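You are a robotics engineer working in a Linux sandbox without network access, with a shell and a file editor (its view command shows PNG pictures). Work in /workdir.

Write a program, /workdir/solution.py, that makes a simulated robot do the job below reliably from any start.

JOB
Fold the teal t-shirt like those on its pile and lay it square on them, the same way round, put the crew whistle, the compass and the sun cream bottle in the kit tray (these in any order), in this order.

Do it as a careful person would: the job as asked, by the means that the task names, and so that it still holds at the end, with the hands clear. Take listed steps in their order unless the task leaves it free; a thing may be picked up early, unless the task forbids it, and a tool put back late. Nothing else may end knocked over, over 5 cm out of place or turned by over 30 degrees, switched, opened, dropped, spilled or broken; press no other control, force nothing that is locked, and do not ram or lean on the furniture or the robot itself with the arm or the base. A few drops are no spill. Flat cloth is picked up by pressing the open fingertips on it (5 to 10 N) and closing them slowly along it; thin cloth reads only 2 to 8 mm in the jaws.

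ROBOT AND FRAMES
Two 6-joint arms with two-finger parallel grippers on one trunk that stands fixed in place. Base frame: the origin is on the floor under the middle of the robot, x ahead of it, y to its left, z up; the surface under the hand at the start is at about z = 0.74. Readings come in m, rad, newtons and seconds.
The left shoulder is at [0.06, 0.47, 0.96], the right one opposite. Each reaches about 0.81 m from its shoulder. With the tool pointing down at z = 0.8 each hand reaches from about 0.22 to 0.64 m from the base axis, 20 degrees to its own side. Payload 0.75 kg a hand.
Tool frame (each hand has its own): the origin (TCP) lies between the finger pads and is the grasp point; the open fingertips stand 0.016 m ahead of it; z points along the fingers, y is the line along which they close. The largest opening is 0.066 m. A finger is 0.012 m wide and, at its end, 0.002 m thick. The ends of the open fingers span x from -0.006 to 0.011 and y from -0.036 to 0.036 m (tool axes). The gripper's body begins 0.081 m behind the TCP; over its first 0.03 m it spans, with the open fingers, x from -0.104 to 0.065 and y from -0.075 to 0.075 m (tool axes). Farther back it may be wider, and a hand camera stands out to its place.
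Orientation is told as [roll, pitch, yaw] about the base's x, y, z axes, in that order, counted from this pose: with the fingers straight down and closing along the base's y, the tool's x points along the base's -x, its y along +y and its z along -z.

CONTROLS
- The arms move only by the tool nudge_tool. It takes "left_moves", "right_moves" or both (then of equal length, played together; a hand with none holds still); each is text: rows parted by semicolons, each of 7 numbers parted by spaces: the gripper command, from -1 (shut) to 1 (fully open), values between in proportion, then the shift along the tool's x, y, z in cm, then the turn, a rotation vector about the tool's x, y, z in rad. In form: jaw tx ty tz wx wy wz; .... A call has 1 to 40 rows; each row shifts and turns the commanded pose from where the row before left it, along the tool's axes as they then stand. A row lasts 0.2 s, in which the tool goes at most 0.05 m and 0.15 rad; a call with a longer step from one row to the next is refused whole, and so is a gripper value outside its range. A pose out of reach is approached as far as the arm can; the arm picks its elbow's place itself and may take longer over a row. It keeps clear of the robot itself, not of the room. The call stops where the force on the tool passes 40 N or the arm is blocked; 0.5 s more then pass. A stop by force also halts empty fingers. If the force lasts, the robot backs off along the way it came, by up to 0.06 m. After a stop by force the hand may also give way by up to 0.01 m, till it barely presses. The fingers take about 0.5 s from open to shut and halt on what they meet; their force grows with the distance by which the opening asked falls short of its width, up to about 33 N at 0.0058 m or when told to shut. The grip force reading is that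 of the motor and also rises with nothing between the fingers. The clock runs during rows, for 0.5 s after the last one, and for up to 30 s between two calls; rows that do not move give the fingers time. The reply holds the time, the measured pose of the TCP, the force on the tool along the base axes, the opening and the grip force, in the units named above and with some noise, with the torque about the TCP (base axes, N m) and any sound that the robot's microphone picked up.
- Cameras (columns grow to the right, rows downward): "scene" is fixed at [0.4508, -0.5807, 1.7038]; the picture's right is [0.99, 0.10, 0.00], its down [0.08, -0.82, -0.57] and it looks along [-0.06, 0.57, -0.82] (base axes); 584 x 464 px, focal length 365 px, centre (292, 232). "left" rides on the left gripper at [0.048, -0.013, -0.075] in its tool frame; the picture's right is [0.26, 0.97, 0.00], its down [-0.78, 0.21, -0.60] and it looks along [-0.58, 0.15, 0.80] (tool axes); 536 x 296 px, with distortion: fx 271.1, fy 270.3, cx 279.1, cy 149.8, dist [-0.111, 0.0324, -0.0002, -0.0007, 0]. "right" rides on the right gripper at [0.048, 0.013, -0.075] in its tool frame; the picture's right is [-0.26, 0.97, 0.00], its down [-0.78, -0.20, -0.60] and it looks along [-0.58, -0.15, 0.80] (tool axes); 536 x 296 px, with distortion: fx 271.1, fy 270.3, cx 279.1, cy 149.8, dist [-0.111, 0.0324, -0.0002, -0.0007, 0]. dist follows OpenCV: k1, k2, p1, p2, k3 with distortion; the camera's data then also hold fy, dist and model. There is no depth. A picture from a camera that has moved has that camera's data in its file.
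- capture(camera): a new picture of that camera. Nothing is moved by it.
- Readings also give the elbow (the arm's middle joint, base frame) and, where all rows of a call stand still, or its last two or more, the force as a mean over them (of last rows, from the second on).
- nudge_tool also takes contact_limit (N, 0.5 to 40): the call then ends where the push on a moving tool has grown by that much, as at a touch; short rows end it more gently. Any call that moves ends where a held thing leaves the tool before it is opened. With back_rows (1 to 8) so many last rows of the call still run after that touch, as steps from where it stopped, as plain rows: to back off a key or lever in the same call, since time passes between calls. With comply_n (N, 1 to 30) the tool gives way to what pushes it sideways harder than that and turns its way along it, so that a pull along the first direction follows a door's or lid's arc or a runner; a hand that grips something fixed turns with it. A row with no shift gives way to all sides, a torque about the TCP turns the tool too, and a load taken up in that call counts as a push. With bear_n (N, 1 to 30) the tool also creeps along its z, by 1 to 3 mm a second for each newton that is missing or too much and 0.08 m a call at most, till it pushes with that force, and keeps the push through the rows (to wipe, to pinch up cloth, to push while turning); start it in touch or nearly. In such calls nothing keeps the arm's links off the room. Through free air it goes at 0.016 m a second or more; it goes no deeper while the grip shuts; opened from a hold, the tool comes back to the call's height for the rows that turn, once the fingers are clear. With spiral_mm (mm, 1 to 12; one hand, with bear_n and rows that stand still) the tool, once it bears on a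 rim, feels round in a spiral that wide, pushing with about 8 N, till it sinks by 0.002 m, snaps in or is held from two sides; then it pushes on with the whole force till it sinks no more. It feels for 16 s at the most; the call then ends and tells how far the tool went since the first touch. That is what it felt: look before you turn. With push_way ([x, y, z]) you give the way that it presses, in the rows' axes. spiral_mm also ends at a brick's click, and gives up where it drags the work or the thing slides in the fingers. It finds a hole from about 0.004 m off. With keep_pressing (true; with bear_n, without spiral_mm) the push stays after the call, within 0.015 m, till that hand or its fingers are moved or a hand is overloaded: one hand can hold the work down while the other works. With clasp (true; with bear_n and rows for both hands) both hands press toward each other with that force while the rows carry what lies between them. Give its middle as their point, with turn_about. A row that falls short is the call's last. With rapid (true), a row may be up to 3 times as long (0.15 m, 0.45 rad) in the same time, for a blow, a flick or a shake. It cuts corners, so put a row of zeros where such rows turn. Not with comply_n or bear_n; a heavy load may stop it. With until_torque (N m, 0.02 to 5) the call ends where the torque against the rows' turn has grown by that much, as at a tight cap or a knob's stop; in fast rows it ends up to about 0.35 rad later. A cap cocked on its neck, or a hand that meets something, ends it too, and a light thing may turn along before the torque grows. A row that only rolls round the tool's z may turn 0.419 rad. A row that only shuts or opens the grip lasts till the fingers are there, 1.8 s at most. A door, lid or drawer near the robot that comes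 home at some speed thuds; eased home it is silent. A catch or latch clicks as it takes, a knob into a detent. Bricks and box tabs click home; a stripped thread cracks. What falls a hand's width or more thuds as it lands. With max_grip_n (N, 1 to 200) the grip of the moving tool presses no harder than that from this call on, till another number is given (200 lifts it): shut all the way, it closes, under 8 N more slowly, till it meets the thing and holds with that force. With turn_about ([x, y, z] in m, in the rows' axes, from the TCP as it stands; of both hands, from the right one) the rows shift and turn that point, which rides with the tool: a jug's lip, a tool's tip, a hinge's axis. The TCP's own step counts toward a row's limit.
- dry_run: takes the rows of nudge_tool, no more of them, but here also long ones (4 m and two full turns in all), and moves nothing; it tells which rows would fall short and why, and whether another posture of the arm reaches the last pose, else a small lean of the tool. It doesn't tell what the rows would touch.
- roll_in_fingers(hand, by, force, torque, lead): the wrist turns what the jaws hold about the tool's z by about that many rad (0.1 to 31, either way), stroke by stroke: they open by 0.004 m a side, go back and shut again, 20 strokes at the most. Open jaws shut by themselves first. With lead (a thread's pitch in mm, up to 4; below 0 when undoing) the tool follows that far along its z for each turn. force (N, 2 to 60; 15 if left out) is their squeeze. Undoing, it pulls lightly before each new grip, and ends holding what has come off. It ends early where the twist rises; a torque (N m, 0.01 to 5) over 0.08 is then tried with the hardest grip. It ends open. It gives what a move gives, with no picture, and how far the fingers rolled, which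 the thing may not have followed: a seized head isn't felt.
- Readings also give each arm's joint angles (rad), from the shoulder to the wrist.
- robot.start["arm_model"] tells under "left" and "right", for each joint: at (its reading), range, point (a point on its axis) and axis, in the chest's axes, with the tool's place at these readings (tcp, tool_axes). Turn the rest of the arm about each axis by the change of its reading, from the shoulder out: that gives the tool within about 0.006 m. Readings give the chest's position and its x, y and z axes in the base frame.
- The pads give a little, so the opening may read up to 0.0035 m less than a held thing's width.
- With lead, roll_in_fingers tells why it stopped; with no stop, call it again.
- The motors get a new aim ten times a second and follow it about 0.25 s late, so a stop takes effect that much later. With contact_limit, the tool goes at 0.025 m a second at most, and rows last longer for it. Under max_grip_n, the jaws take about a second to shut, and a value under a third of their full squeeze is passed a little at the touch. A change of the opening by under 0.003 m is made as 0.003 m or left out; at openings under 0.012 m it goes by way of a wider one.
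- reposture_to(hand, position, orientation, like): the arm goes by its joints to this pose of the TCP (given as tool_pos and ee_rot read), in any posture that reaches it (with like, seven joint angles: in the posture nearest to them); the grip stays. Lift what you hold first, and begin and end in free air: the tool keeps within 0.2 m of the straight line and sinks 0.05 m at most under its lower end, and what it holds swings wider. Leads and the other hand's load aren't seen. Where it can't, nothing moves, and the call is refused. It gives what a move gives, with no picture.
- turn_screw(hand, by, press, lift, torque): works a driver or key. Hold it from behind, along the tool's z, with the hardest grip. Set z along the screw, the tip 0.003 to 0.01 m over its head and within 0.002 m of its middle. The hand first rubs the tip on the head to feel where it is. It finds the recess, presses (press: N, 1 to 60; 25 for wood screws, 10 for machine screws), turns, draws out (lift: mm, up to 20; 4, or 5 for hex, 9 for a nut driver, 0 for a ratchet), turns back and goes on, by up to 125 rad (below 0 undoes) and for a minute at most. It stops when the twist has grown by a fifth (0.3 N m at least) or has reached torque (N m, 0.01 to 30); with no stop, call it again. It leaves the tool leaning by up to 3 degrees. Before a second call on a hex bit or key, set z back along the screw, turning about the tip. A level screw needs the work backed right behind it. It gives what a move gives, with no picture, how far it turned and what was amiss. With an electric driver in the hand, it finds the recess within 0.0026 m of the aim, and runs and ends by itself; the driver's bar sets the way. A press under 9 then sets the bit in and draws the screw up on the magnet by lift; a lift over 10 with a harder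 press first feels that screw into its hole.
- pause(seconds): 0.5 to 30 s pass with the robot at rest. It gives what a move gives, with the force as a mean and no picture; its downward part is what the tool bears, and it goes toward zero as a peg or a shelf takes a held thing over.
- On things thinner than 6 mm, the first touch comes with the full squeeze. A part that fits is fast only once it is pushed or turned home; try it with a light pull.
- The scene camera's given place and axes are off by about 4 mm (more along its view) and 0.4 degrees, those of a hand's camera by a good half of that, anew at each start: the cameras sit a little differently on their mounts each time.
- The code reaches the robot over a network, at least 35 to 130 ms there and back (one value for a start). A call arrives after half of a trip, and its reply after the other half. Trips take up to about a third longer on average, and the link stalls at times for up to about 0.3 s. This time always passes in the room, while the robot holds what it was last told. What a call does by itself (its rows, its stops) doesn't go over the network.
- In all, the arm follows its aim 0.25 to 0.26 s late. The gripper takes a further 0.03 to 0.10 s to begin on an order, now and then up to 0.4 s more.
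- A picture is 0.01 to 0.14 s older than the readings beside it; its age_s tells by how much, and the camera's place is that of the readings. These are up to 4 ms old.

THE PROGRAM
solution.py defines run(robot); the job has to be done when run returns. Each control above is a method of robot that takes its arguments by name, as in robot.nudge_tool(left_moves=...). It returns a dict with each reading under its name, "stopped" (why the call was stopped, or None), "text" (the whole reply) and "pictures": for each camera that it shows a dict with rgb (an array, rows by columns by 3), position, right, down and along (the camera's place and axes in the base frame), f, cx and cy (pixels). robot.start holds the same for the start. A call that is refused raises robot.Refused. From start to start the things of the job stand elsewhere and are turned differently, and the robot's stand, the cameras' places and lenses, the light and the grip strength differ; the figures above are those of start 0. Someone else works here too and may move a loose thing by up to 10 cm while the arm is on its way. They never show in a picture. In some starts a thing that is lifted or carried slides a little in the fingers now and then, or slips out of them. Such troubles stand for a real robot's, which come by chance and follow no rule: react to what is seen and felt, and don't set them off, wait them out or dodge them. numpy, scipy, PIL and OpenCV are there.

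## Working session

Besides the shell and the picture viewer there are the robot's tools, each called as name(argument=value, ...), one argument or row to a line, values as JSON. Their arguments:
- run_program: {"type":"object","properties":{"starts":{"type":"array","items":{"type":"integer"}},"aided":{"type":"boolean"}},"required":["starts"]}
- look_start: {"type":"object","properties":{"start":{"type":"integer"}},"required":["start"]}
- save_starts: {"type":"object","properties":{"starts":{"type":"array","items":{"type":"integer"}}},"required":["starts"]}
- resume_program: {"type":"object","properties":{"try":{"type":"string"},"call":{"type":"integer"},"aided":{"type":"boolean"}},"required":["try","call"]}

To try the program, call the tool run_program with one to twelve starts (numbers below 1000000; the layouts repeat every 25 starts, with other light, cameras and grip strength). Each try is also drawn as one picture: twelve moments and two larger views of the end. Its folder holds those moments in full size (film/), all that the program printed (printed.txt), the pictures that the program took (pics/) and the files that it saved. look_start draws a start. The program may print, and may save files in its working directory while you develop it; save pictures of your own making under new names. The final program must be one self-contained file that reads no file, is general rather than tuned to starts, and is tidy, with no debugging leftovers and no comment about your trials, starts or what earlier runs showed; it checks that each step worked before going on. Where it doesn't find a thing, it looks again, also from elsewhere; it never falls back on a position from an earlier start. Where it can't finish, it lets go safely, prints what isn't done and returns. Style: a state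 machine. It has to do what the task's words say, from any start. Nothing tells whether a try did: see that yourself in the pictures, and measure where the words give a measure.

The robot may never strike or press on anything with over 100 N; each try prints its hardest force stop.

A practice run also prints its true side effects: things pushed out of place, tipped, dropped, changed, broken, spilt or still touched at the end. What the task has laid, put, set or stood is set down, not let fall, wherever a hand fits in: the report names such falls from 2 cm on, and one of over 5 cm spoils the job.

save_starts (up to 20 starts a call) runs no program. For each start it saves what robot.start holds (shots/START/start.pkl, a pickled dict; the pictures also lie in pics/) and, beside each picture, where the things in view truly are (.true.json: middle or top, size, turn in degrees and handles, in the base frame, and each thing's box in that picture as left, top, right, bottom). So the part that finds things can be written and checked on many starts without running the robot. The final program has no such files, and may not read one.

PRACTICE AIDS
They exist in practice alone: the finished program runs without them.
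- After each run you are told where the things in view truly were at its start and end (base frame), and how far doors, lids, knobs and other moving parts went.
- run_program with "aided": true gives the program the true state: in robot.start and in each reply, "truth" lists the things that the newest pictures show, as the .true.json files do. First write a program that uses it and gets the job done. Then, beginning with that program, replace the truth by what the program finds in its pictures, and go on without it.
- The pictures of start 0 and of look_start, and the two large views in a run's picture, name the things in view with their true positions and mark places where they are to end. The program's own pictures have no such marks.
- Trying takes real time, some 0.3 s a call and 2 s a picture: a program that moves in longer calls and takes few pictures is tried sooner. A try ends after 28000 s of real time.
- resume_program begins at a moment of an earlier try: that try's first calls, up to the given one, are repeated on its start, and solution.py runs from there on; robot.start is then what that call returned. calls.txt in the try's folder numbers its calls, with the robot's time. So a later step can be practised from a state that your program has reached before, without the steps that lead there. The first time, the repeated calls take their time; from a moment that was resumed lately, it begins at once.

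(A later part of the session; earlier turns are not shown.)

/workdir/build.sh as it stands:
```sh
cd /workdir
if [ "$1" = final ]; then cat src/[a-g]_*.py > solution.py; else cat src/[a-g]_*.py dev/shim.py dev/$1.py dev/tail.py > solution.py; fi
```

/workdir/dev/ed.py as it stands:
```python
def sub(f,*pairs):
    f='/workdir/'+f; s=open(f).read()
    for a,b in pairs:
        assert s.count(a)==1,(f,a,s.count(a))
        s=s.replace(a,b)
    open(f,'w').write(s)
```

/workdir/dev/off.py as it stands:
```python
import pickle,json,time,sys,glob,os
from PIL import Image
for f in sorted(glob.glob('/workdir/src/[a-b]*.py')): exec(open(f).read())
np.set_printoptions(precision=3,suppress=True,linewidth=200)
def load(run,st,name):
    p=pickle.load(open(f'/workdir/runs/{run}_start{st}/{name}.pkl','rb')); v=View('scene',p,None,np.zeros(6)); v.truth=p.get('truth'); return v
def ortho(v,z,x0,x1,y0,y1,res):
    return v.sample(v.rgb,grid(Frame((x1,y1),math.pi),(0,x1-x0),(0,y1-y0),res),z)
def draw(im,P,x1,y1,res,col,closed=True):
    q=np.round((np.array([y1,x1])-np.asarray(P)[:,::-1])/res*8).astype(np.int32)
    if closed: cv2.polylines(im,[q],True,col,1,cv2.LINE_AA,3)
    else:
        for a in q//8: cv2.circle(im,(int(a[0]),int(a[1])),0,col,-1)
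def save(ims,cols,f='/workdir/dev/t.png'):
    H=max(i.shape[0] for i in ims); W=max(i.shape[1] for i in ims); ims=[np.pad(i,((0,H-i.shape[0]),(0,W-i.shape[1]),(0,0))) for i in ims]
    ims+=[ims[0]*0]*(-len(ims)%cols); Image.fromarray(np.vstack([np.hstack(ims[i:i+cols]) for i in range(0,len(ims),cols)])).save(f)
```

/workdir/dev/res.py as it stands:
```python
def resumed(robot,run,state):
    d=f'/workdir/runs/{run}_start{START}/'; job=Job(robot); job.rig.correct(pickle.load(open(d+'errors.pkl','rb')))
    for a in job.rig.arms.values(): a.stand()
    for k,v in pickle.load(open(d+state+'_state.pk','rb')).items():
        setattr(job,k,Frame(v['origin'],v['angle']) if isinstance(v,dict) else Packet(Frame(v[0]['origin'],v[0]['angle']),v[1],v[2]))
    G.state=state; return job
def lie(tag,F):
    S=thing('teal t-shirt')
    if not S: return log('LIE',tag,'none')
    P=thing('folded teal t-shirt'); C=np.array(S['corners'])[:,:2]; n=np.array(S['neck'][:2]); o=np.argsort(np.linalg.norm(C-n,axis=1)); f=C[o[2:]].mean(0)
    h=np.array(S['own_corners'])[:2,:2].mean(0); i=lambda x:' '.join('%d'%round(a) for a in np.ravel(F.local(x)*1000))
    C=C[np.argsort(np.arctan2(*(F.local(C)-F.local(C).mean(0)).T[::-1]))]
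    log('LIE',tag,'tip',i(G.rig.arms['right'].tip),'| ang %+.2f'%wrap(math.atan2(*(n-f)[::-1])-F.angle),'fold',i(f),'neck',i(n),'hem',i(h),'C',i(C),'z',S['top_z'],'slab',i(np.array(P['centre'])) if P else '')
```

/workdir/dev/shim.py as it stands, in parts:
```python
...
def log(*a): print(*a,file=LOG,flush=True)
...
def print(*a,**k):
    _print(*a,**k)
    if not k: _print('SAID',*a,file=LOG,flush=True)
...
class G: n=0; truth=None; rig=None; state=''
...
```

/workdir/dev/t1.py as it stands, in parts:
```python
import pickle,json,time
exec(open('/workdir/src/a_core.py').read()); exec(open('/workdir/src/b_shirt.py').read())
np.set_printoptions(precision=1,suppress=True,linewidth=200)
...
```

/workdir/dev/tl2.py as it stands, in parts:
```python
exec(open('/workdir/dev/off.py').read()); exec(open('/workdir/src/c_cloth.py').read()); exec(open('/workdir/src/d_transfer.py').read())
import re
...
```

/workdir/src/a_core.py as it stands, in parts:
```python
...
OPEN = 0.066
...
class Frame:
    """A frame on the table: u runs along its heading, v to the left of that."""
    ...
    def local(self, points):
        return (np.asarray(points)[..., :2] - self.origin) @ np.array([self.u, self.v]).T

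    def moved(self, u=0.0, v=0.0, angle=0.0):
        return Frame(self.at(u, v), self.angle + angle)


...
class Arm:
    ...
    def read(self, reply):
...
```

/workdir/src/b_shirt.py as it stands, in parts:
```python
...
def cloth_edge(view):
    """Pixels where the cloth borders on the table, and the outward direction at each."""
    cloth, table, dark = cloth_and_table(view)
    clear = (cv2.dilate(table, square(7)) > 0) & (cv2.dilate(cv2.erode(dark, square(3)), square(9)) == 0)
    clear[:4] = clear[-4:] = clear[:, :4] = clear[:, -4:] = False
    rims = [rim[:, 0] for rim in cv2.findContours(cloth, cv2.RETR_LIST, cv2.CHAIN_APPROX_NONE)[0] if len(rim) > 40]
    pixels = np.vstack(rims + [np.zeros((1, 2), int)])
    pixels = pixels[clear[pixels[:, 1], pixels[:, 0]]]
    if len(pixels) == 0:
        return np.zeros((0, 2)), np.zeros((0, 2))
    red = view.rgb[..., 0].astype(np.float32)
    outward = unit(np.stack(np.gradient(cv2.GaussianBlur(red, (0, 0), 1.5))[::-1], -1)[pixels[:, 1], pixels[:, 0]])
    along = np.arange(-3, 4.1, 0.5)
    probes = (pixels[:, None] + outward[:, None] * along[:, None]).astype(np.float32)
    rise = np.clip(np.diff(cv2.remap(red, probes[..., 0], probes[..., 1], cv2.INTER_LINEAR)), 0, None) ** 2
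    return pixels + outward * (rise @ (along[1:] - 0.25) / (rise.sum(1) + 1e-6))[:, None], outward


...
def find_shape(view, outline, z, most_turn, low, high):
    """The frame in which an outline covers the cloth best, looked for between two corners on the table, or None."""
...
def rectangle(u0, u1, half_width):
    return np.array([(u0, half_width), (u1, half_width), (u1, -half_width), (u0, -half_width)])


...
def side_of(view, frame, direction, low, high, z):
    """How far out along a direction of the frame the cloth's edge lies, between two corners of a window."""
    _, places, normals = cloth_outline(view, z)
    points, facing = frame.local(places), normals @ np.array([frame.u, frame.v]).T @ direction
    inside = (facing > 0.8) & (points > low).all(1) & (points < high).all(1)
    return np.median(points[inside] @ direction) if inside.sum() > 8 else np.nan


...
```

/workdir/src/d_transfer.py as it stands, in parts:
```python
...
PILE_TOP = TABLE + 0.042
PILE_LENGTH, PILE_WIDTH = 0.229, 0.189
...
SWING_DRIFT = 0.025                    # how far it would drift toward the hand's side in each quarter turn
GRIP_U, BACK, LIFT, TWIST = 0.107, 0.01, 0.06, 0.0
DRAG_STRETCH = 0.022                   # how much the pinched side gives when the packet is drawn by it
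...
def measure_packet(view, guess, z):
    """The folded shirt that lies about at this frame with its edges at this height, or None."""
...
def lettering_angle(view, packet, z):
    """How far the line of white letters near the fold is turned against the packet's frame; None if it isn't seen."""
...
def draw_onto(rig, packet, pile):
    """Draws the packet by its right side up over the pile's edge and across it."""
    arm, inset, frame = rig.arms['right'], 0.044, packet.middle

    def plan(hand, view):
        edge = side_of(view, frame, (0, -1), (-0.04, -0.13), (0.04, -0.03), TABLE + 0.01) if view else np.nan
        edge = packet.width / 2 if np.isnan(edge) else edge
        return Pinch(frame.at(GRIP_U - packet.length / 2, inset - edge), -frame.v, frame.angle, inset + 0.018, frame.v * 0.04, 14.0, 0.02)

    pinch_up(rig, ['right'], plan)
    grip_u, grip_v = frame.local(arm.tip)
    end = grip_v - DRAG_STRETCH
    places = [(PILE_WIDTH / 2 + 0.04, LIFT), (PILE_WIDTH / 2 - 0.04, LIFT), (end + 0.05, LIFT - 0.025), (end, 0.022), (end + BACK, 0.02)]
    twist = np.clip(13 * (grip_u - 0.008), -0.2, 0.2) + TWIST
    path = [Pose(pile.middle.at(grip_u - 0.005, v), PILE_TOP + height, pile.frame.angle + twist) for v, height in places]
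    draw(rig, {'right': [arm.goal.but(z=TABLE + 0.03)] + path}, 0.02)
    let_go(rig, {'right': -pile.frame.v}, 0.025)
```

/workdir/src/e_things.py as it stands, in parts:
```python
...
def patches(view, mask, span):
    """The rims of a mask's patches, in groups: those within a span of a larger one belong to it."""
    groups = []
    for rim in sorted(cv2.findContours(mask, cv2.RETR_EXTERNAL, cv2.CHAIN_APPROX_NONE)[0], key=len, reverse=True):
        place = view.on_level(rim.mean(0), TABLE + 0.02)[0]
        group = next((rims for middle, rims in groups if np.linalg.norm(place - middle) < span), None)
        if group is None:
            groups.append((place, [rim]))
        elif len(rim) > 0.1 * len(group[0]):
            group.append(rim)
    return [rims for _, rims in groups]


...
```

View /workdir/dev/t.png

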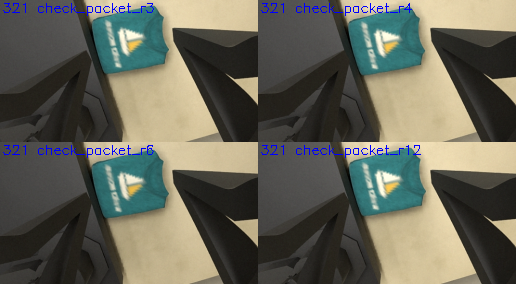

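```bash
cd /workdir; cat > dev/ph.py <<'E'
import sys,glob,re,numpy as np
for run in sys.argv[1].split(','):
  for d in sorted(glob.glob(f'/workdir/runs/{run}_start*')):
    L=open(d+'/log.txt').read(); out=[]
    for st in ('fold_hem','fold_sleeves','swing','stack'):
        if 'STATE '+st+' ' not in L: continue
        b=L.split('STATE '+st+' ')[1].split('STATE')[0].split('PINCH')[0]
        h='r' if st!='swing' else '[lr]'
        m=re.findall(r'press_and_ c\S+ \S+ '+h+r' \[([^\]]*)\].*tilt=(\d+) F=\[([^\]]*)\] gap=(\S+)',b)
        out.append(st[-5:]+' '+' '.join('%.0f/%s/%sN'%(1000*(float(p.split()[2])-0.74),t,f.split()[2][:-1]) for p,t,f,g in m[-2:])+' g%.1f'%(1000*float(m[-1][3])))
    print(d.split('/')[-1],' | '.join(out))
E
python dev/ph.py 032,034; python dev/pm.py 034 | tail -15; grep -l "lean\|Pinch" dev/e*.py; ls runs/034_start300/film runs/034_start300/pics | head -40
```

```text
032_start205 d_hem 2/16/10N 3/16/7N g2.5 | eeves 1/2/8N 1/2/6N g2.7 | swing 3/6/11N 4/6/4N g8.0 | stack 5/3/15N 7/4/15N g7.1
032_start206 d_hem -2/16/10N -2/16/8N g2.4 | eeves -2/2/7N -2/2/7N g2.4 | swing 4/2/13N 6/2/6N g5.0 | stack -1/4/13N 0/4/14N g8.7
032_start207 d_hem 3/16/11N 3/16/10N g2.4 | eeves 2/1/10N 3/2/8N g2.7 | swing 5/10/12N 6/11/4N g7.8 | stack 7/3/16N 9/4/14N g7.3
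032_start209 d_hem 4/16/14N 5/16/12N g2.3 | eeves 4/2/8N 4/2/6N g2.3 | swing 1/2/12N 3/2/5N g6.0 | stack 8/4/15N 11/5/16N g5.2
032_start211 d_hem 2/16/11N 3/15/10N g2.0 | eeves 4/2/10N 3/2/10N g2.6 | swing 4/7/15N 5/7/5N g3.8 | stack 6/3/16N 8/4/13N g7.0
032_start212 d_hem 0/16/10N 1/16/14N g2.4 | eeves -1/2/9N -2/1/7N g2.4 | swing 4/7/11N 5/8/5N g7.0 | stack 4/3/14N 6/4/14N g7.6
032_start213 d_hem 6/16/11N 6/15/12N g2.3 | eeves 6/2/8N 6/2/8N g3.2 | swing -1/2/14N 1/1/4N g3.8 | stack 9/4/18N 11/4/17N g7.8
032_start214 d_hem 2/16/9N 2/16/11N g2.4 | eeves 2/2/9N 2/2/7N g3.0 | swing 2/2/14N 4/2/5N g8.1 | stack 6/3/14N 7/4/14N g6.6
032_start215 d_hem 1/16/9N 1/16/8N g3.2 | eeves 1/2/8N 1/2/7N g2.5 | swing 6/7/14N 7/7/6N g8.3 | stack 4/3/12N 5/4/10N g7.3
032_start216 d_hem 1/16/11N 2/16/9N g2.7 | eeves 1/2/9N 1/2/8N g2.4 | swing 6/9/13N 7/10/5N g7.2 | stack 5/3/12N 7/4/13N g7.5
032_start217 d_hem 3/16/10N 4/16/12N g2.3 | eeves 4/2/12N 4/2/11N g2.9 | swing 2/3/14N 3/2/4N g8.1 | stack 9/4/18N 10/4/17N g7.5
032_start219 d_hem 1/16/10N 1/16/9N g2.3 | eeves -1/1/10N -1/2/8N g2.5 | swing 5/7/15N 6/7/5N g6.5 | stack 3/3/11N 4/4/11N g7.3
034_start300 d_hem 4/16/14N 4/16/11N g2.4 | eeves 4/2/10N 4/2/8N g2.6 | swing 2/2/13N 4/2/3N g5.2 | stack 8/3/18N 10/4/17N g7.0
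034_start301 d_hem 1/16/10N 1/16/10N g2.4 | eeves 3/2/8N 2/2/7N g2.2 | swing -3/4/16N 0/4/5N g6.2 | stack 4/3/14N 4/4/13N g7.0
034_start302 d_hem 3/16/9N 3/15/8N g2.4 | eeves 2/2/8N 3/2/10N g2.4 | swing 8/2/17N 9/2/7N g3.6 | stack 7/3/13N 8/4/12N g6.5
034_start303 d_hem 4/16/13N 5/16/16N g2.4 | eeves 5/2/9N 4/2/10N g2.6 | swing -1/5/16N 1/5/5N g3.5 | stack 7/3/16N 8/4/15N g6.6
034_start304 d_hem 3/16/10N 3/16/14N g1.2 | eeves 3/2/8N 3/2/10N g2.3 | swing 0/8/16N 2/8/3N g4.6 | stack 6/3/13N 9/4/13N g6.4
034_start308 d_hem 5/16/9N 6/16/7N g2.0 | eeves 4/1/12N 5/2/9N g2.3 | swing 2/4/12N 5/5/4N g3.5 | stack 7/4/18N 10/5/16N g4.7
034_start310 d_hem 0/23/12N 1/23/11N g2.2 | eeves 0/2/8N 0/2/7N g3.1 | swing 5/4/12N 6/4/4N g7.7 | stack 4/3/12N 6/3/11N g7.7
034_start318 d_hem 4/16/11N 4/16/10N g2.1 | eeves 3/2/11N 4/2/10N g2.2 | swing 7/16/12N 9/17/6N g3.7 | stack 8/3/16N 9/4/17N g6.3
034_start320 d_hem 2/16/11N 3/16/12N g2.5 | eeves 2/1/8N 2/2/8N g3.0 | swing 2/5/15N 4/6/4N g8.6 | stack 5/4/18N 6/4/18N g7.2
034_start321 d_hem 4/16/12N 4/15/9N g2.2 | eeves 2/2/8N 3/2/11N g3.4 | swing 2/6/13N 3/6/5N g3.7
034_start322 d_hem -1/16/12N 0/15/14N g2.7 | eeves -1/1/8N 0/2/6N g2.4 | swing 1/2/15N 3/2/6N g6.7 | stack 3/2/14N 4/3/12N g5.7
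034_start324 d_hem 3/16/10N 3/16/9N g2.4 | eeves 2/2/7N 2/2/9N g2.4 | swing 1/7/12N 3/7/3N g8.1 | stack 5/3/13N 7/4/14N g4.2
300 r3 slabs in measured frame: [('-4 +7', '-0.05'), ('-6 -2', '-0.02')] | packet [0.34 0.04] true rel: fold -118 -10 neck +95 +6 ang +0.08 first y 0.05
301 r4 slabs in measured frame: [('+7 -11', '-0.05'), ('+8 -12', '+0.00')] | packet [0.35 0.06] true rel: fold -98 -9 neck +113 -8 ang +0.00 first y 0.04
302 r3 slabs in measured frame: [('-3 +3', '-0.05'), ('-1 +2', '-0.00')] | packet [0.38 0.08] true rel: fold -112 +2 neck +96 -19 ang -0.10 first y 0.05
303 r5 slabs in measured frame: [('-4 +3', '-0.05'), ('-3 +0', '+0.01')] | packet [0.35 0.06] true rel: fold -118 -2 neck +96 +2 ang +0.02 first y 0.04
304 r4 slabs in measured frame: [('-2 +6', '-0.04'), ('-3 +1', '-0.01')] | packet [0.36 0.06] true rel: fold -117 +5 neck +101 +1 ang -0.02 first y 0.03
308 r3 slabs in measured frame: [('-3 -5', '-0.04'), ('-1 -4', '+0.01')] | packet [0.37 0.08] true rel: fold -114 -8 neck +100 -1 ang +0.03 first y 0.04
310 r4 slabs in measured frame: [('+6 +7', '-0.04'), ('+5 +0', '-0.00')] | packet [0.34 0.03] true rel: fold -109 -5 neck +99 +6 ang +0.05 first y 0.04
318 r4 slabs in measured frame: [('-4 +2', '-0.05'), ('-2 +0', '+0.00')] | packet [ 0.36 -0.04] true rel: fold -109 +3 neck +99 -10 ang -0.06 first y -0.01
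320 r4 slabs in measured frame: [('+1 +5', '-0.05'), ('+3 +4', '+0.01')] | packet [ 0.35 -0.07] true rel: fold -118 +3 neck +99 +4 ang +0.01 first y -0.04
322 r5 slabs in measured frame: [('+8 +10', '-0.05'), ('+8 +0', '+0.01')] | packet [0.35 0.05] true rel: fold -109 -5 neck +110 -7 ang -0.01 first y 0.06
324 r3 slabs in measured frame: [('-3 -1', '-0.06'), ('-1 +1', '-0.01')] | packet [0.37 0.07] true rel: fold -122 +6 neck +103 -3 ang -0.04 first y 0.03
dev/e10.py
dev/e11.py
dev/e17.py
dev/e4.py
dev/e6.py
dev/e7.py
dev/e8.py
dev/e9.py
runs/034_start300/film:
00_0s.png
01_16s.png
02_33s.png
03_51s.png
04_70s.png
05_91s.png
06_114s.png
07_137s.png
08_169s.png
09_201s.png
10_241s.png
11_268s.png

runs/034_start300/pics:
000_left.json
000_left.png
000_right.json
000_right.png
000_scene.json
000_scene.png
002_scene.json
002_scene.png
004_left.json
004_left.png
005_right.json
005_right.png
008_left.json
008_left.png
009_right.json
009_right.png
011_left.json
011_left.png
012_right.json
012_right.png
015_left.json
015_left.png
016_right.json
016_right.png
037_left.json
```

```bash
cd /workdir; for s in 300 308 324 301 302 303 304 310; do p=$(awk '/STATE stack/{exit} /STATE check_packet/{f=1} f&&/pic /{print $2; f=0}' runs/034_start$s/log.txt | tail -1); cp runs/034_start$s/$p.pkl runs/034_start$s/pre.pkl; done; N=258 python dev/show.py 034 300,308,324,301,302,303,304,310 4 pre:c:0.14:0.755
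```

```text
(no output)
```

View /workdir/dev/t.png

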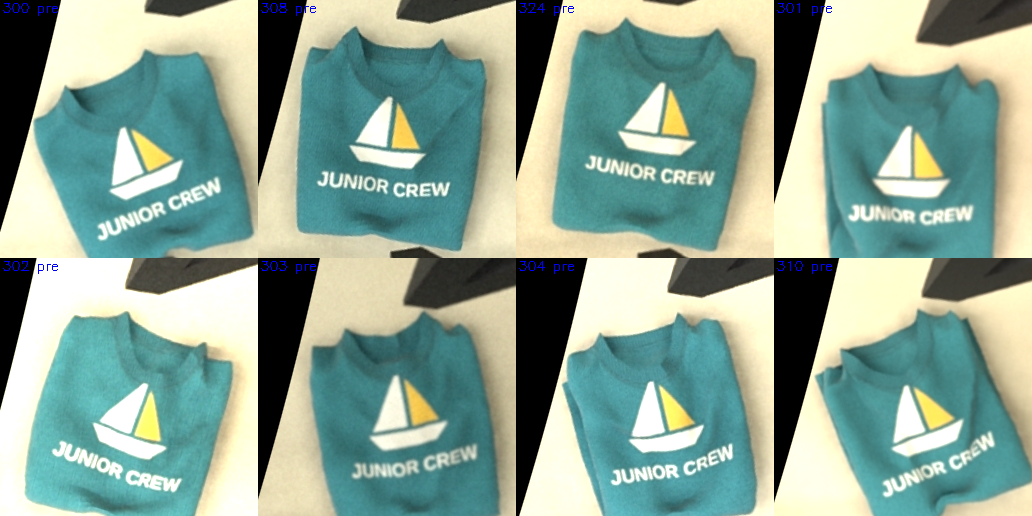

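```bash
cd /workdir; cat dev/ed.py; ls runs/032_start205 | grep -v pkl; python - <<'E'
import sys; sys.path.insert(0,'dev')
from ed import sub
sub('src/d_transfer.py',
 ("GRIP_U, BACK, LIFT, TWIST = 0.107, 0.01, 0.06, 0.0","GRIP_U, BACK, LIFT, TWIST, LEAN, INSET = 0.107, 0.01, 0.06, 0.0, 0.04, 0.044"),
 ("rig.arms['right'], 0.044, packet.middle","rig.arms['right'], INSET, packet.middle"),
 ("frame.angle, inset + 0.018, frame.v * 0.04, 14.0, 0.02)","frame.angle, min(OPEN, inset + 0.018), frame.v * LEAN, 14.0, 0.02)"))
E
cat > dev/e19.py <<'E'
exec(open('/workdir/dev/res.py').read())
LEAN=0.15
def run(robot):
    job=resumed(robot,'034','stack'); state=job.stack
    while state!=job.check_tray:
        state=state()
    lie(G.state,job.pile.middle)
E
bash build.sh e19; for s in 300 308 324; do grep "STATE stack" runs/034_start$s/log.txt; sed -n 70,80p runs/034_start$s/calls.txt | cut -c1-80; done
```

```text
def sub(f,*pairs):
    f='/workdir/'+f; s=open(f).read()
    for a,b in pairs:
        assert s.count(a)==1,(f,a,s.count(a))
        s=s.replace(a,b)
    open(f,'w').write(s)
calls.txt
check_packet_state.pk
check_sleeves_state.pk
check_stack_state.pk
check_tray_state.pk
film
film.png
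find_shirt_state.pk
find_thing_state.pk
fold_hem_state.pk
fold_in_half_state.pk
fold_sleeves_state.pk
log.txt
pass_on_state.pk
pick_up_state.pk
pics
printed.txt
put_in_tray_state.pk
solution.py
stack_state.pk
swing_state.pk
STATE stack c73
70 130.0 s nudge_tool
71 130.0 s capture
72 132.9 s nudge_tool
73 133.0 s capture
74 137.4 s nudge_tool
75 138.2 s nudge_tool
76 140.0 s nudge_tool
77 141.4 s nudge_tool
78 147.4 s nudge_tool
79 153.0 s nudge_tool
80 154.8 s nudge_tool
STATE stack c72
70 133.1 s capture
71 136.2 s nudge_tool
72 136.4 s capture
73 140.3 s nudge_tool
74 141.1 s nudge_tool
75 142.9 s nudge_tool
76 144.9 s nudge_tool
77 151.8 s nudge_tool
78 152.8 s nudge_tool
79 154.6 s nudge_tool
80 157.7 s nudge_tool
STATE stack c77
70 126.0 s nudge_tool
71 132.4 s nudge_tool
72 134.1 s nudge_tool
73 137.2 s nudge_tool
74 140.0 s nudge_tool
75 140.1 s capture
76 143.1 s nudge_tool
77 143.2 s capture
78 147.0 s nudge_tool
79 147.8 s nudge_tool
80 149.6 s nudge_tool
```

resume_program(
  try="034_start324",
  call=77,
  aided=true,
)

```text
start 324: the program ran to its end; ended at 163 s after 9 calls; force stops 0; side effects: none; picture: runs/035_start324/film.png
truly, at the start (base frame, m): teal t-shirt middle [0.461, 0.05, 0.742], its own corners (two of the hem, then the upper outer ends) [[0.229, -0.117, 0.742], [0.23, 0.216, 0.742], [0.576, 0.302, 0.743], [0.576, -0.203, 0.743]], the middle of its top edge [0.664, 0.05, 0.742], 100% lying open; crew whistle middle [0.468, 0.525, 0.75], turned 134.0 degrees; kit tray top [0.311, 0.341, 0.744], turned -83.0 degrees; compass middle [0.368, 0.592, 0.749], turned -78.0 degrees; sun cream bottle middle [0.605, -0.25, 0.783], turned -171.0 degrees; kit tray middle [0.311, 0.341, 0.757], turned -83.0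 degrees; folded teal t-shirt middle [0.376, -0.319, 0.771], turned -98.0 degrees; folded teal t-shirt middle [0.374, -0.321, 0.75], turned -101.0 degrees
truly, at the end (base frame, m): teal t-shirt middle [0.364, -0.313, 0.794], its own corners (two of the hem, then the upper outer ends) [[0.429, -0.298, 0.791], [0.426, -0.347, 0.794], [0.418, -0.288, 0.791], [0.396, -0.356, 0.797]], the middle of its top edge [0.476, -0.346, 0.792], 28% lying open; crew whistle middle [0.468, 0.525, 0.75], turned 134.0 degrees; kit tray top [0.311, 0.341, 0.744], turned -83.0 degrees; compass middle [0.368, 0.592, 0.749], turned -78.0 degrees; sun cream bottle middle [0.605, -0.25, 0.783], turned -171.0 degrees; kit tray middle [0.311, 0.341, 0.757], turned -83.0 degrees; folded teal t-shirt middle [0.376, -0.319, 0.771], turned -98.0 degrees; folded teal t-shirt middle [0.374, -0.321, 0.75], turned -101.0 degrees
```

resume_program(
  try="034_start308",
  call=72,
  aided=true,
)

```text
start 308: the program ran to its end; ended at 157 s after 9 calls; force stops 0; side effects: none; picture: runs/036_start308/film.png
truly, at the start (base frame, m): teal t-shirt middle [0.461, 0.05, 0.742], its own corners (two of the hem, then the upper outer ends) [[0.23, -0.117, 0.742], [0.23, 0.216, 0.742], [0.576, 0.302, 0.743], [0.576, -0.202, 0.743]], the middle of its top edge [0.664, 0.05, 0.742], 100% lying open; crew whistle middle [0.321, 0.481, 0.75], turned -80.0 degrees; kit tray top [0.388, 0.345, 0.744], turned -89.0 degrees; compass middle [0.257, 0.536, 0.749], turned 58.0 degrees; sun cream bottle middle [0.593, -0.311, 0.783], turned 176.0 degrees; kit tray middle [0.388, 0.345, 0.757], turned -89.0 degrees; folded teal t-shirt middle [0.401, -0.34, 0.771], turned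 -100.0 degrees; folded teal t-shirt middle [0.399, -0.341, 0.75], turned -103.0 degrees
truly, at the end (base frame, m): teal t-shirt middle [0.388, -0.341, 0.795], its own corners (two of the hem, then the upper outer ends) [[0.479, -0.33, 0.791], [0.466, -0.388, 0.794], [0.422, -0.339, 0.786], [0.408, -0.378, 0.796]], the middle of its top edge [0.494, -0.366, 0.785], 28% lying open; crew whistle middle [0.321, 0.481, 0.75], turned -80.0 degrees; kit tray top [0.388, 0.347, 0.744], turned -89.0 degrees; compass middle [0.257, 0.536, 0.749], turned 58.0 degrees; sun cream bottle middle [0.593, -0.311, 0.783], turned 176.0 degrees; folded teal t-shirt middle [0.401, -0.341, 0.771], turned -100.0 degrees; kit tray middle [0.388, 0.347, 0.757], turned -89.0 degrees; folded teal t-shirt middle [0.399, -0.341, 0.75], turned -103.0 degrees
```

resume_program(
  try="034_start300",
  call=73,
  aided=true,
)

```text
start 300: the program ran to its end; ended at 160 s after 15 calls; force stops 1, the hardest at 40 N; side effects: none; picture: runs/037_start300/film.png
truly, at the start (base frame, m): teal t-shirt middle [0.461, 0.05, 0.742], its own corners (two of the hem, then the upper outer ends) [[0.23, -0.117, 0.742], [0.23, 0.216, 0.742], [0.576, 0.302, 0.743], [0.576, -0.202, 0.743]], the middle of its top edge [0.664, 0.05, 0.742], 100% lying open; crew whistle middle [0.37, 0.589, 0.75], turned -113.0 degrees; kit tray top [0.375, 0.354, 0.744], turned -97.0 degrees; compass middle [0.272, 0.612, 0.749], turned 41.0 degrees; sun cream bottle middle [0.575, -0.423, 0.783], turned 8.0 degrees; kit tray middle [0.375, 0.354, 0.757], turned -97.0 degrees; folded teal t-shirt middle [0.389, -0.347, 0.771], turned -77.0 degrees; folded teal t-shirt middle [0.388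, -0.338, 0.75], turned -79.0 degrees
truly, at the end (base frame, m): teal t-shirt middle [0.387, -0.349, 0.794], its own corners (two of the hem, then the upper outer ends) [[0.463, -0.315, 0.791], [0.469, -0.358, 0.792], [0.421, -0.363, 0.79], [0.416, -0.383, 0.801]], the middle of its top edge [0.498, -0.338, 0.783], 29% lying open; crew whistle middle [0.37, 0.589, 0.75], turned -113.0 degrees; kit tray top [0.331, 0.359, 0.744], turned -71.0 degrees; compass middle [0.272, 0.612, 0.749], turned 41.0 degrees; sun cream bottle middle [0.575, -0.423, 0.783], turned 8.0 degrees; kit tray middle [0.331, 0.359, 0.757], turned -71.0 degrees; folded teal t-shirt middle [0.389, -0.347, 0.771], turned -77.0 degrees; folded teal t-shirt middle [0.388, -0.338, 0.75], turned -79.0 degrees
```

```bash
cd /workdir; grep -E "^HEM_FOLD" runs/032_start205/solution.py; for d in runs/03[567]_*; do echo $d; grep -E "press_and_|LIE|draw|STACK|CRASH" $d/log.txt | cut -c1-170; done
```

```text
HEM_FOLD, SLEEVE_FOLD = 0.091, 0.093   # the side folds' distance from the shirt's middle
runs/035_start324
press_and_ c2 t=148/728 r [ 0.35  -0.016  0.781] e=[ 0. -0.  0.] yaw=-0.1 tilt=9 F=[2. 2. 3.] gap=0.063
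press_and_ c3 t=149/739 r [ 0.348 -0.017  0.745] e=[-1. -1.  8.] yaw=-0.1 tilt=8 F=[ -6. -10.  20.] gap=0.0642
press_and_ c4 t=151/757 r [0.36  0.021 0.746] e=[ 6.  6. 16.] yaw=-0.1 tilt=10 F=[ -6. -11.  14.] gap=0.0072
   press_and_close PINCH stack {'r': 0.0072}
draw       c5 t=157/824 r [ 0.362 -0.376  0.803] e=[3. 1. 1.] yaw=-0.3 tilt=0 F=[-5. -2.  0.] gap=0.0063
STACK [[-112, 103], [120, 95], [114, -98], [-119, -91]]
LIE check_stack tip -3 -9 | ang -0.12 fold -111 13 neck 102 -13 hem 51 4 C -115 -84 63 -77 102 88 -107 109 z 0.825 slab -1 1
runs/036_start308
press_and_ c2 t=141/617 r [ 0.357 -0.001  0.78 ] e=[ 0. -0. -1.] yaw=-0.1 tilt=9 F=[2. 1. 1.] gap=0.0644
press_and_ c3 t=143/628 r [ 0.357 -0.002  0.749] e=[ 1. -1. 12.] yaw=-0.1 tilt=9 F=[-7. -9. 23.] gap=0.0636
press_and_ c4 t=145/642 r [0.369 0.034 0.748] e=[ 8.  4. 18.] yaw=-0.1 tilt=10 F=[ -5. -10.  14.] gap=0.007
   press_and_close PINCH stack {'r': 0.007}
draw       c5 t=151/727 r [ 0.391 -0.396  0.802] e=[ 2. -0.  0.] yaw=-0.3 tilt=1 F=[-6. -2.  1.] gap=0.0066
STACK [[-115, 94], [109, 97], [111, -102], [-113, -105]]
LIE check_stack tip -4 -6 | ang -0.04 fold -111 -4 neck 95 -12 hem 72 -9 C -109 -96 84 -99 84 86 -113 89 z 0.821 slab -1 -5
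runs/037_start300
press_and_ c2 t=138/758 r [ 0.359 -0.041  0.781] e=[ 1. -1.  1.] yaw=0.3 tilt=9 F=[1. 1. 2.] gap=0.0628
press_and_ c3 t=140/771 r [ 0.358 -0.039  0.747] e=[0. 2. 9.] yaw=0.3 tilt=9 F=[-3. -7. 20.] gap=0.0634
press_and_ c4 t=141/779 r [ 0.359 -0.037  0.747] e=[ 10. -26.  15.] yaw=0.3 tilt=9 F=[1. 1. 4.] gap=0.0544
   press_and_close PINCH stack {'r': 0.0544}
press_and_ c8 t=144/797 r [ 0.358 -0.049  0.783] e=[-2. -2.  1.] yaw=0.3 tilt=11 F=[0. 0. 2.] gap=0.0624
press_and_ c9 t=146/806 r [ 0.363 -0.044  0.749] e=[ 3.  2. 10.] yaw=0.3 tilt=11 F=[-6. -8. 13.] gap=0.0628
press_and_ c10 t=147/827 r [ 0.36  -0.012  0.748] e=[ 9.  6. 16.] yaw=0.3 tilt=12 F=[-4. -9. 13.] gap=0.0074
   press_and_close PINCH stack {'r': 0.0074}
draw       c11 t=153/900 r [ 0.413 -0.412  0.801] e=[ 0. -0. -1.] yaw=0.2 tilt=0 F=[ 1. -1.  3.] gap=0.0052
STACK [[-93, 112], [135, 81], [108, -118], [-120, -87]]
LIE check_stack tip -6 -7 | ang -0.18 fold -102 17 neck 102 -20 hem 72 -11 C -115 -74 79 -118 104 71 -88 109 z 0.816 slab -6 -2
```

```bash
cd /workdir; grep -B7 -A5 "STOP" runs/034_start302/log.txt | cut -c1-190; grep -B1 -A1 STOP runs/037_start300/log.txt | cut -c1-250; grep -l "STOP" runs/02[5-9]*/log.txt runs/03*/log.txt; N=300 python dev/show.py 034 035/324,036/308,037/300 3 check_stack_r0:p:0.16:0.79
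```

```text
   find_thing find_thing_l1 whistle (0.478,0.471,3.05) shape0 fit=0.82 view=1.00
STATE pick_up c99
pick_up    c100 t=194/1308 l [0.465 0.469 0.807] e=[-0. -3. -2.] yaw=-0.1 tilt=0 F=[1. 0. 2.] gap=0.066
   pic pick_up_l1 c101
   find_thing pick_up_l1 whistle (0.475,0.473,3.05) shape0 fit=0.85 view=1.00
pick_up    c102 t=196/1310 l [0.477 0.473 0.77 ] e=[ 2. -0.  1.] yaw=-0.1 tilt=0 F=[-6. -0.  1.] gap=0.047
pick_up    c103 t=196/1311 l [0.473 0.474 0.745] e=[-2.  1.  2.] yaw=-0.1 tilt=0 F=[-2.  0. 15.] gap=0.047
      ! STOP stopped in row 1 (left hand): the force on the tool passed its limit at 40 N (the readings are from after the stop); the commanded pose is now the mea
   pick_up PICK whistle tilt 0.01 gap 0.0338
STATE put_in_tray c104
carry      c105 t=200/1316 l [0.362 0.365 0.794] e=[ 4. -2.  5.] yaw=0.1 tilt=1 F=[ 5. -1. -3.] gap=0.0216
carry      c106 t=201/1319 l [0.357 0.366 0.761] e=[-1. -1.  2.] yaw=0.1 tilt=0 F=[ 1. -2.  3.] gap=0.0216
carry      c107 t=202/1321 l [0.358 0.367 0.748] e=[0. 0. 1.] yaw=0.1 tilt=0 F=[-2.  0. 14.] gap=0.0216
press_and_ c3 t=140/771 r [ 0.358 -0.039  0.747] e=[0. 2. 9.] yaw=0.3 tilt=9 F=[-3. -7. 20.] gap=0.0634
      ! STOP stopped in row 2 (right hand): the force on the tool passed its limit at 40 N (the readings are from after the stop); the commanded pose is now the me
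press_and_ c4 t=141/779 r [ 0.359 -0.037  0.747] e=[ 10. -26.  15.] yaw=0.3 tilt=9 F=[1. 1. 4.] gap=0.0544
runs/031_start119/log.txt
runs/034_start302/log.txt
runs/037_start300/log.txt
```

View /workdir/dev/t.png

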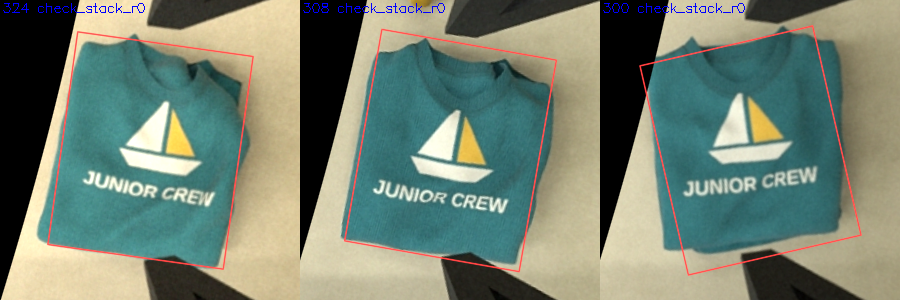

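```bash
cd /workdir; cat dev/off.py; cat dev/pm.py; python - <<'E'
import sys; sys.path.insert(0,'dev')
from ed import sub
sub('src/b_shirt.py',("cv2.RETR_LIST","cv2.RETR_EXTERNAL"))
E
cat > dev/pl.py <<'E'
exec(open('/workdir/dev/off.py').read())
import re
def piles(T): return sorted([t for t in T if t['name']=='folded teal t-shirt' and 'centre' in t],key=lambda t:t['centre'][2])
R=[]
for run in sys.argv[1].split(','):
  for d in sorted(glob.glob(f'/workdir/runs/{run}_start*')):
    st=d.split('start')[-1]; L=open(d+'/log.txt').read()
    pic=re.findall(r'pic (\w+)',L.split('STATE stack')[0].split('STATE check_packet')[-1])[-1]; v=load(run,st,pic)
    P=piles(v.truth)[-1]; F=Frame(P['centre'][:2],math.radians(P['yaw']+90)).moved(u=-PILE_LENGTH/2); z=PILE_TOP-0.008
    f=find_shape(v,rectangle(0, PILE_LENGTH - 0.008, PILE_WIDTH / 2),z,0.7,(0.15,-0.8),(0.85,-0.12)); p=measure_packet(v,f,z)
    fold=side_of(v,F,(-1,0),(-0.03,-0.05),(0.03,0.05),z); col=side_of(v, F, (1, 0), (0.16, -0.025), (0.28, 0.025), z - 0.008) + 0.011
    print(st,'x %.3f'%F.origin[0],'shape',(F.local(f.origin)*1000).round(),'fold %.0f collar %.0f'%(-1000*fold,1000*col),'meas',(F.local(p.frame.origin)*1000).round(),'L %.0f'%(1000*p.length),'%.2f %.2f'%(p.frame.angle-F.angle,p.frame.angle-F.angle+(lettering_angle(v,p,PILE_TOP) or 0)-0.01))
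E
python dev/pl.py 032,034
```

```text
import pickle,json,time,sys,glob,os
from PIL import Image
for f in sorted(glob.glob('/workdir/src/[a-b]*.py')): exec(open(f).read())
np.set_printoptions(precision=3,suppress=True,linewidth=200)
def load(run,st,name):
    p=pickle.load(open(f'/workdir/runs/{run}_start{st}/{name}.pkl','rb')); v=View('scene',p,None,np.zeros(6)); v.truth=p.get('truth'); return v
def ortho(v,z,x0,x1,y0,y1,res):
    return v.sample(v.rgb,grid(Frame((x1,y1),math.pi),(0,x1-x0),(0,y1-y0),res),z)
def draw(im,P,x1,y1,res,col,closed=True):
    q=np.round((np.array([y1,x1])-np.asarray(P)[:,::-1])/res*8).astype(np.int32)
    if closed: cv2.polylines(im,[q],True,col,1,cv2.LINE_AA,3)
    else:
        for a in q//8: cv2.circle(im,(int(a[0]),int(a[1])),0,col,-1)
def save(ims,cols,f='/workdir/dev/t.png'):
    H=max(i.shape[0] for i in ims); W=max(i.shape[1] for i in ims); ims=[np.pad(i,((0,H-i.shape[0]),(0,W-i.shape[1]),(0,0))) for i in ims]
    ims+=[ims[0]*0]*(-len(ims)%cols); Image.fromarray(np.vstack([np.hstack(ims[i:i+cols]) for i in range(0,len(ims),cols)])).save(f)
exec(open('/workdir/dev/off.py').read())
import re
def piles(T): return sorted([t for t in T if t['name']=='folded teal t-shirt' and 'centre' in t],key=lambda t:t['centre'][2])
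for run in sys.argv[1].split(','):
  for d in sorted(glob.glob(f'/workdir/runs/{run}_start*'),key=lambda d:int(d.split('start')[-1])):
    st=d.split('start')[-1]; L=open(d+'/log.txt').read()
    if not os.path.exists(d+'/stack_state.pk'): continue
    S=pickle.load(open(d+'/stack_state.pk','rb')); fr=lambda v:Frame(v[0]['origin'],v[0]['angle']).moved(u=v[1]/2)
    pics=re.findall(r'pic (\w+)',L.split('STATE stack')[0].split('STATE check_packet')[-1]); P=piles(load(run,st,pics[-1]).truth); F=fr(S['pile']); K=fr(S['packet'])
    T=[t for t in load(run,st,pics[0]).truth if t['name']=='teal t-shirt'][0]; C=np.array(T['corners'])[:,:2]; n=np.array(T['neck'][:2]); o=np.argsort(np.linalg.norm(C-n,axis=1)); f=C[o[2:]].mean(0)
    i=lambda x:' '.join('%+d'%round(a) for a in np.ravel(x)*1000)
    print(st,pics[-1][-2:],'slabs in measured frame:',[(i(F.local(np.array(p['centre']))),'%+.2f'%wrap(math.radians(p['yaw']+90)-F.angle)) for p in P],'| packet',K.origin.round(2),'true rel: fold',i(K.local(f)),'neck',i(K.local(n)),'ang %+.2f'%wrap(math.atan2(*(n-f)[::-1])-K.angle),'first y %.2f'%pickle.load(open(d+'/swing_state.pk','rb'))['packet'][0]['origin'][1])Traceback (most recent call last):
  File "/workdir/dev/pl.py", line 9, in <module>
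    P=piles(v.truth)[-1]; F=Frame(P['centre'][:2],math.radians(P['yaw']+90)).moved(u=-PILE_LENGTH/2); z=PILE_TOP-0.008
                                                                                      ^^^^^^^^^^^
NameError: name 'PILE_LENGTH' is not defined
```

```bash
cd /workdir; sed -i "s/\[a-b\]\*.py/[a-f]*.py/" dev/off.py; python dev/pl.py 032,034
```

```text
205 x 0.244 shape [  7. -14.] fold 6 collar 227 meas [6. 1.] L 221 -0.01 0.01
206 x 0.243 shape [  6. -11.] fold 5 collar 227 meas [5. 2.] L 222 -0.00 0.02
207 x 0.239 shape [ 3. -2.] fold 2 collar 223 meas [2. 4.] L 220 -0.05 -0.02
209 x 0.239 shape [-2. 17.] fold 0 collar 221 meas [-0.  8.] L 221 -0.05 0.00
211 x 0.273 shape [ 5. -3.] fold 3 collar 224 meas [3. 3.] L 220 -0.03 -0.01
212 x 0.230 shape [4. 2.] fold 3 collar 226 meas [4. 3.] L 222 -0.05 -0.01
213 x 0.251 shape [ 7. 10.] fold 8 collar 228 meas [9. 5.] L 219 -0.04 -0.01
214 x 0.248 shape [ 7. -5.] fold 4 collar 225 meas [4. 3.] L 221 0.01 -0.00
215 x 0.235 shape [ 1. -4.] fold -2 collar 218 meas [-3.  4.] L 221 -0.03 0.00
216 x 0.313 shape [-2. 11.] fold 1 collar 223 meas [1. 3.] L 222 -0.05 -0.00
217 x 0.234 shape [16. -6.] fold 14 collar 235 meas [14.  1.] L 221 -0.01 0.01
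219 x 0.292 shape [ 5. -9.] fold 4 collar 225 meas [5. 1.] L 221 -0.02 -0.01
300 x 0.277 shape [11. -2.] fold 10 collar 231 meas [10.  6.] L 221 -0.03 0.01
301 x 0.223 shape [-3. 15.] fold -4 collar 218 meas [-4. 16.] L 222 -0.03 -0.00
302 x 0.256 shape [ 5. 14.] fold 5 collar 227 meas [5. 7.] L 222 -0.08 0.00
303 x 0.232 shape [ 8. -4.] fold 6 collar 227 meas [7. 3.] L 220 -0.03 -0.01
304 x 0.235 shape [10. -4.] fold 7 collar 228 meas [ 7. -1.] L 221 0.00 0.01
308 x 0.288 shape [ 5. -9.] fold 5 collar 226 meas [5. 5.] L 221 -0.01 0.00
310 x 0.203 shape [-5.  3.] fold -1 collar 221 meas [-1.  1.] L 222 -0.01 0.00
318 x 0.191 shape [-6. -6.] fold 5 collar 226 meas [ 6. -1.] L 220 0.01 -0.00
320 x 0.302 shape [ 3. -8.] fold 0 collar 221 meas [ 1. -1.] L 220 -0.03 -0.01
321 x 0.178 shape [-9. -6.] fold nan collar 222 meas [ 9. -6.] L 213 0.03 -0.00
322 x 0.303 shape [-4.  3.] fold -4 collar 218 meas [-3.  6.] L 221 -0.05 -0.01
324 x 0.263 shape [  7. -15.] fold 5 collar 226 meas [5. 0.] L 221 -0.01 0.01
```

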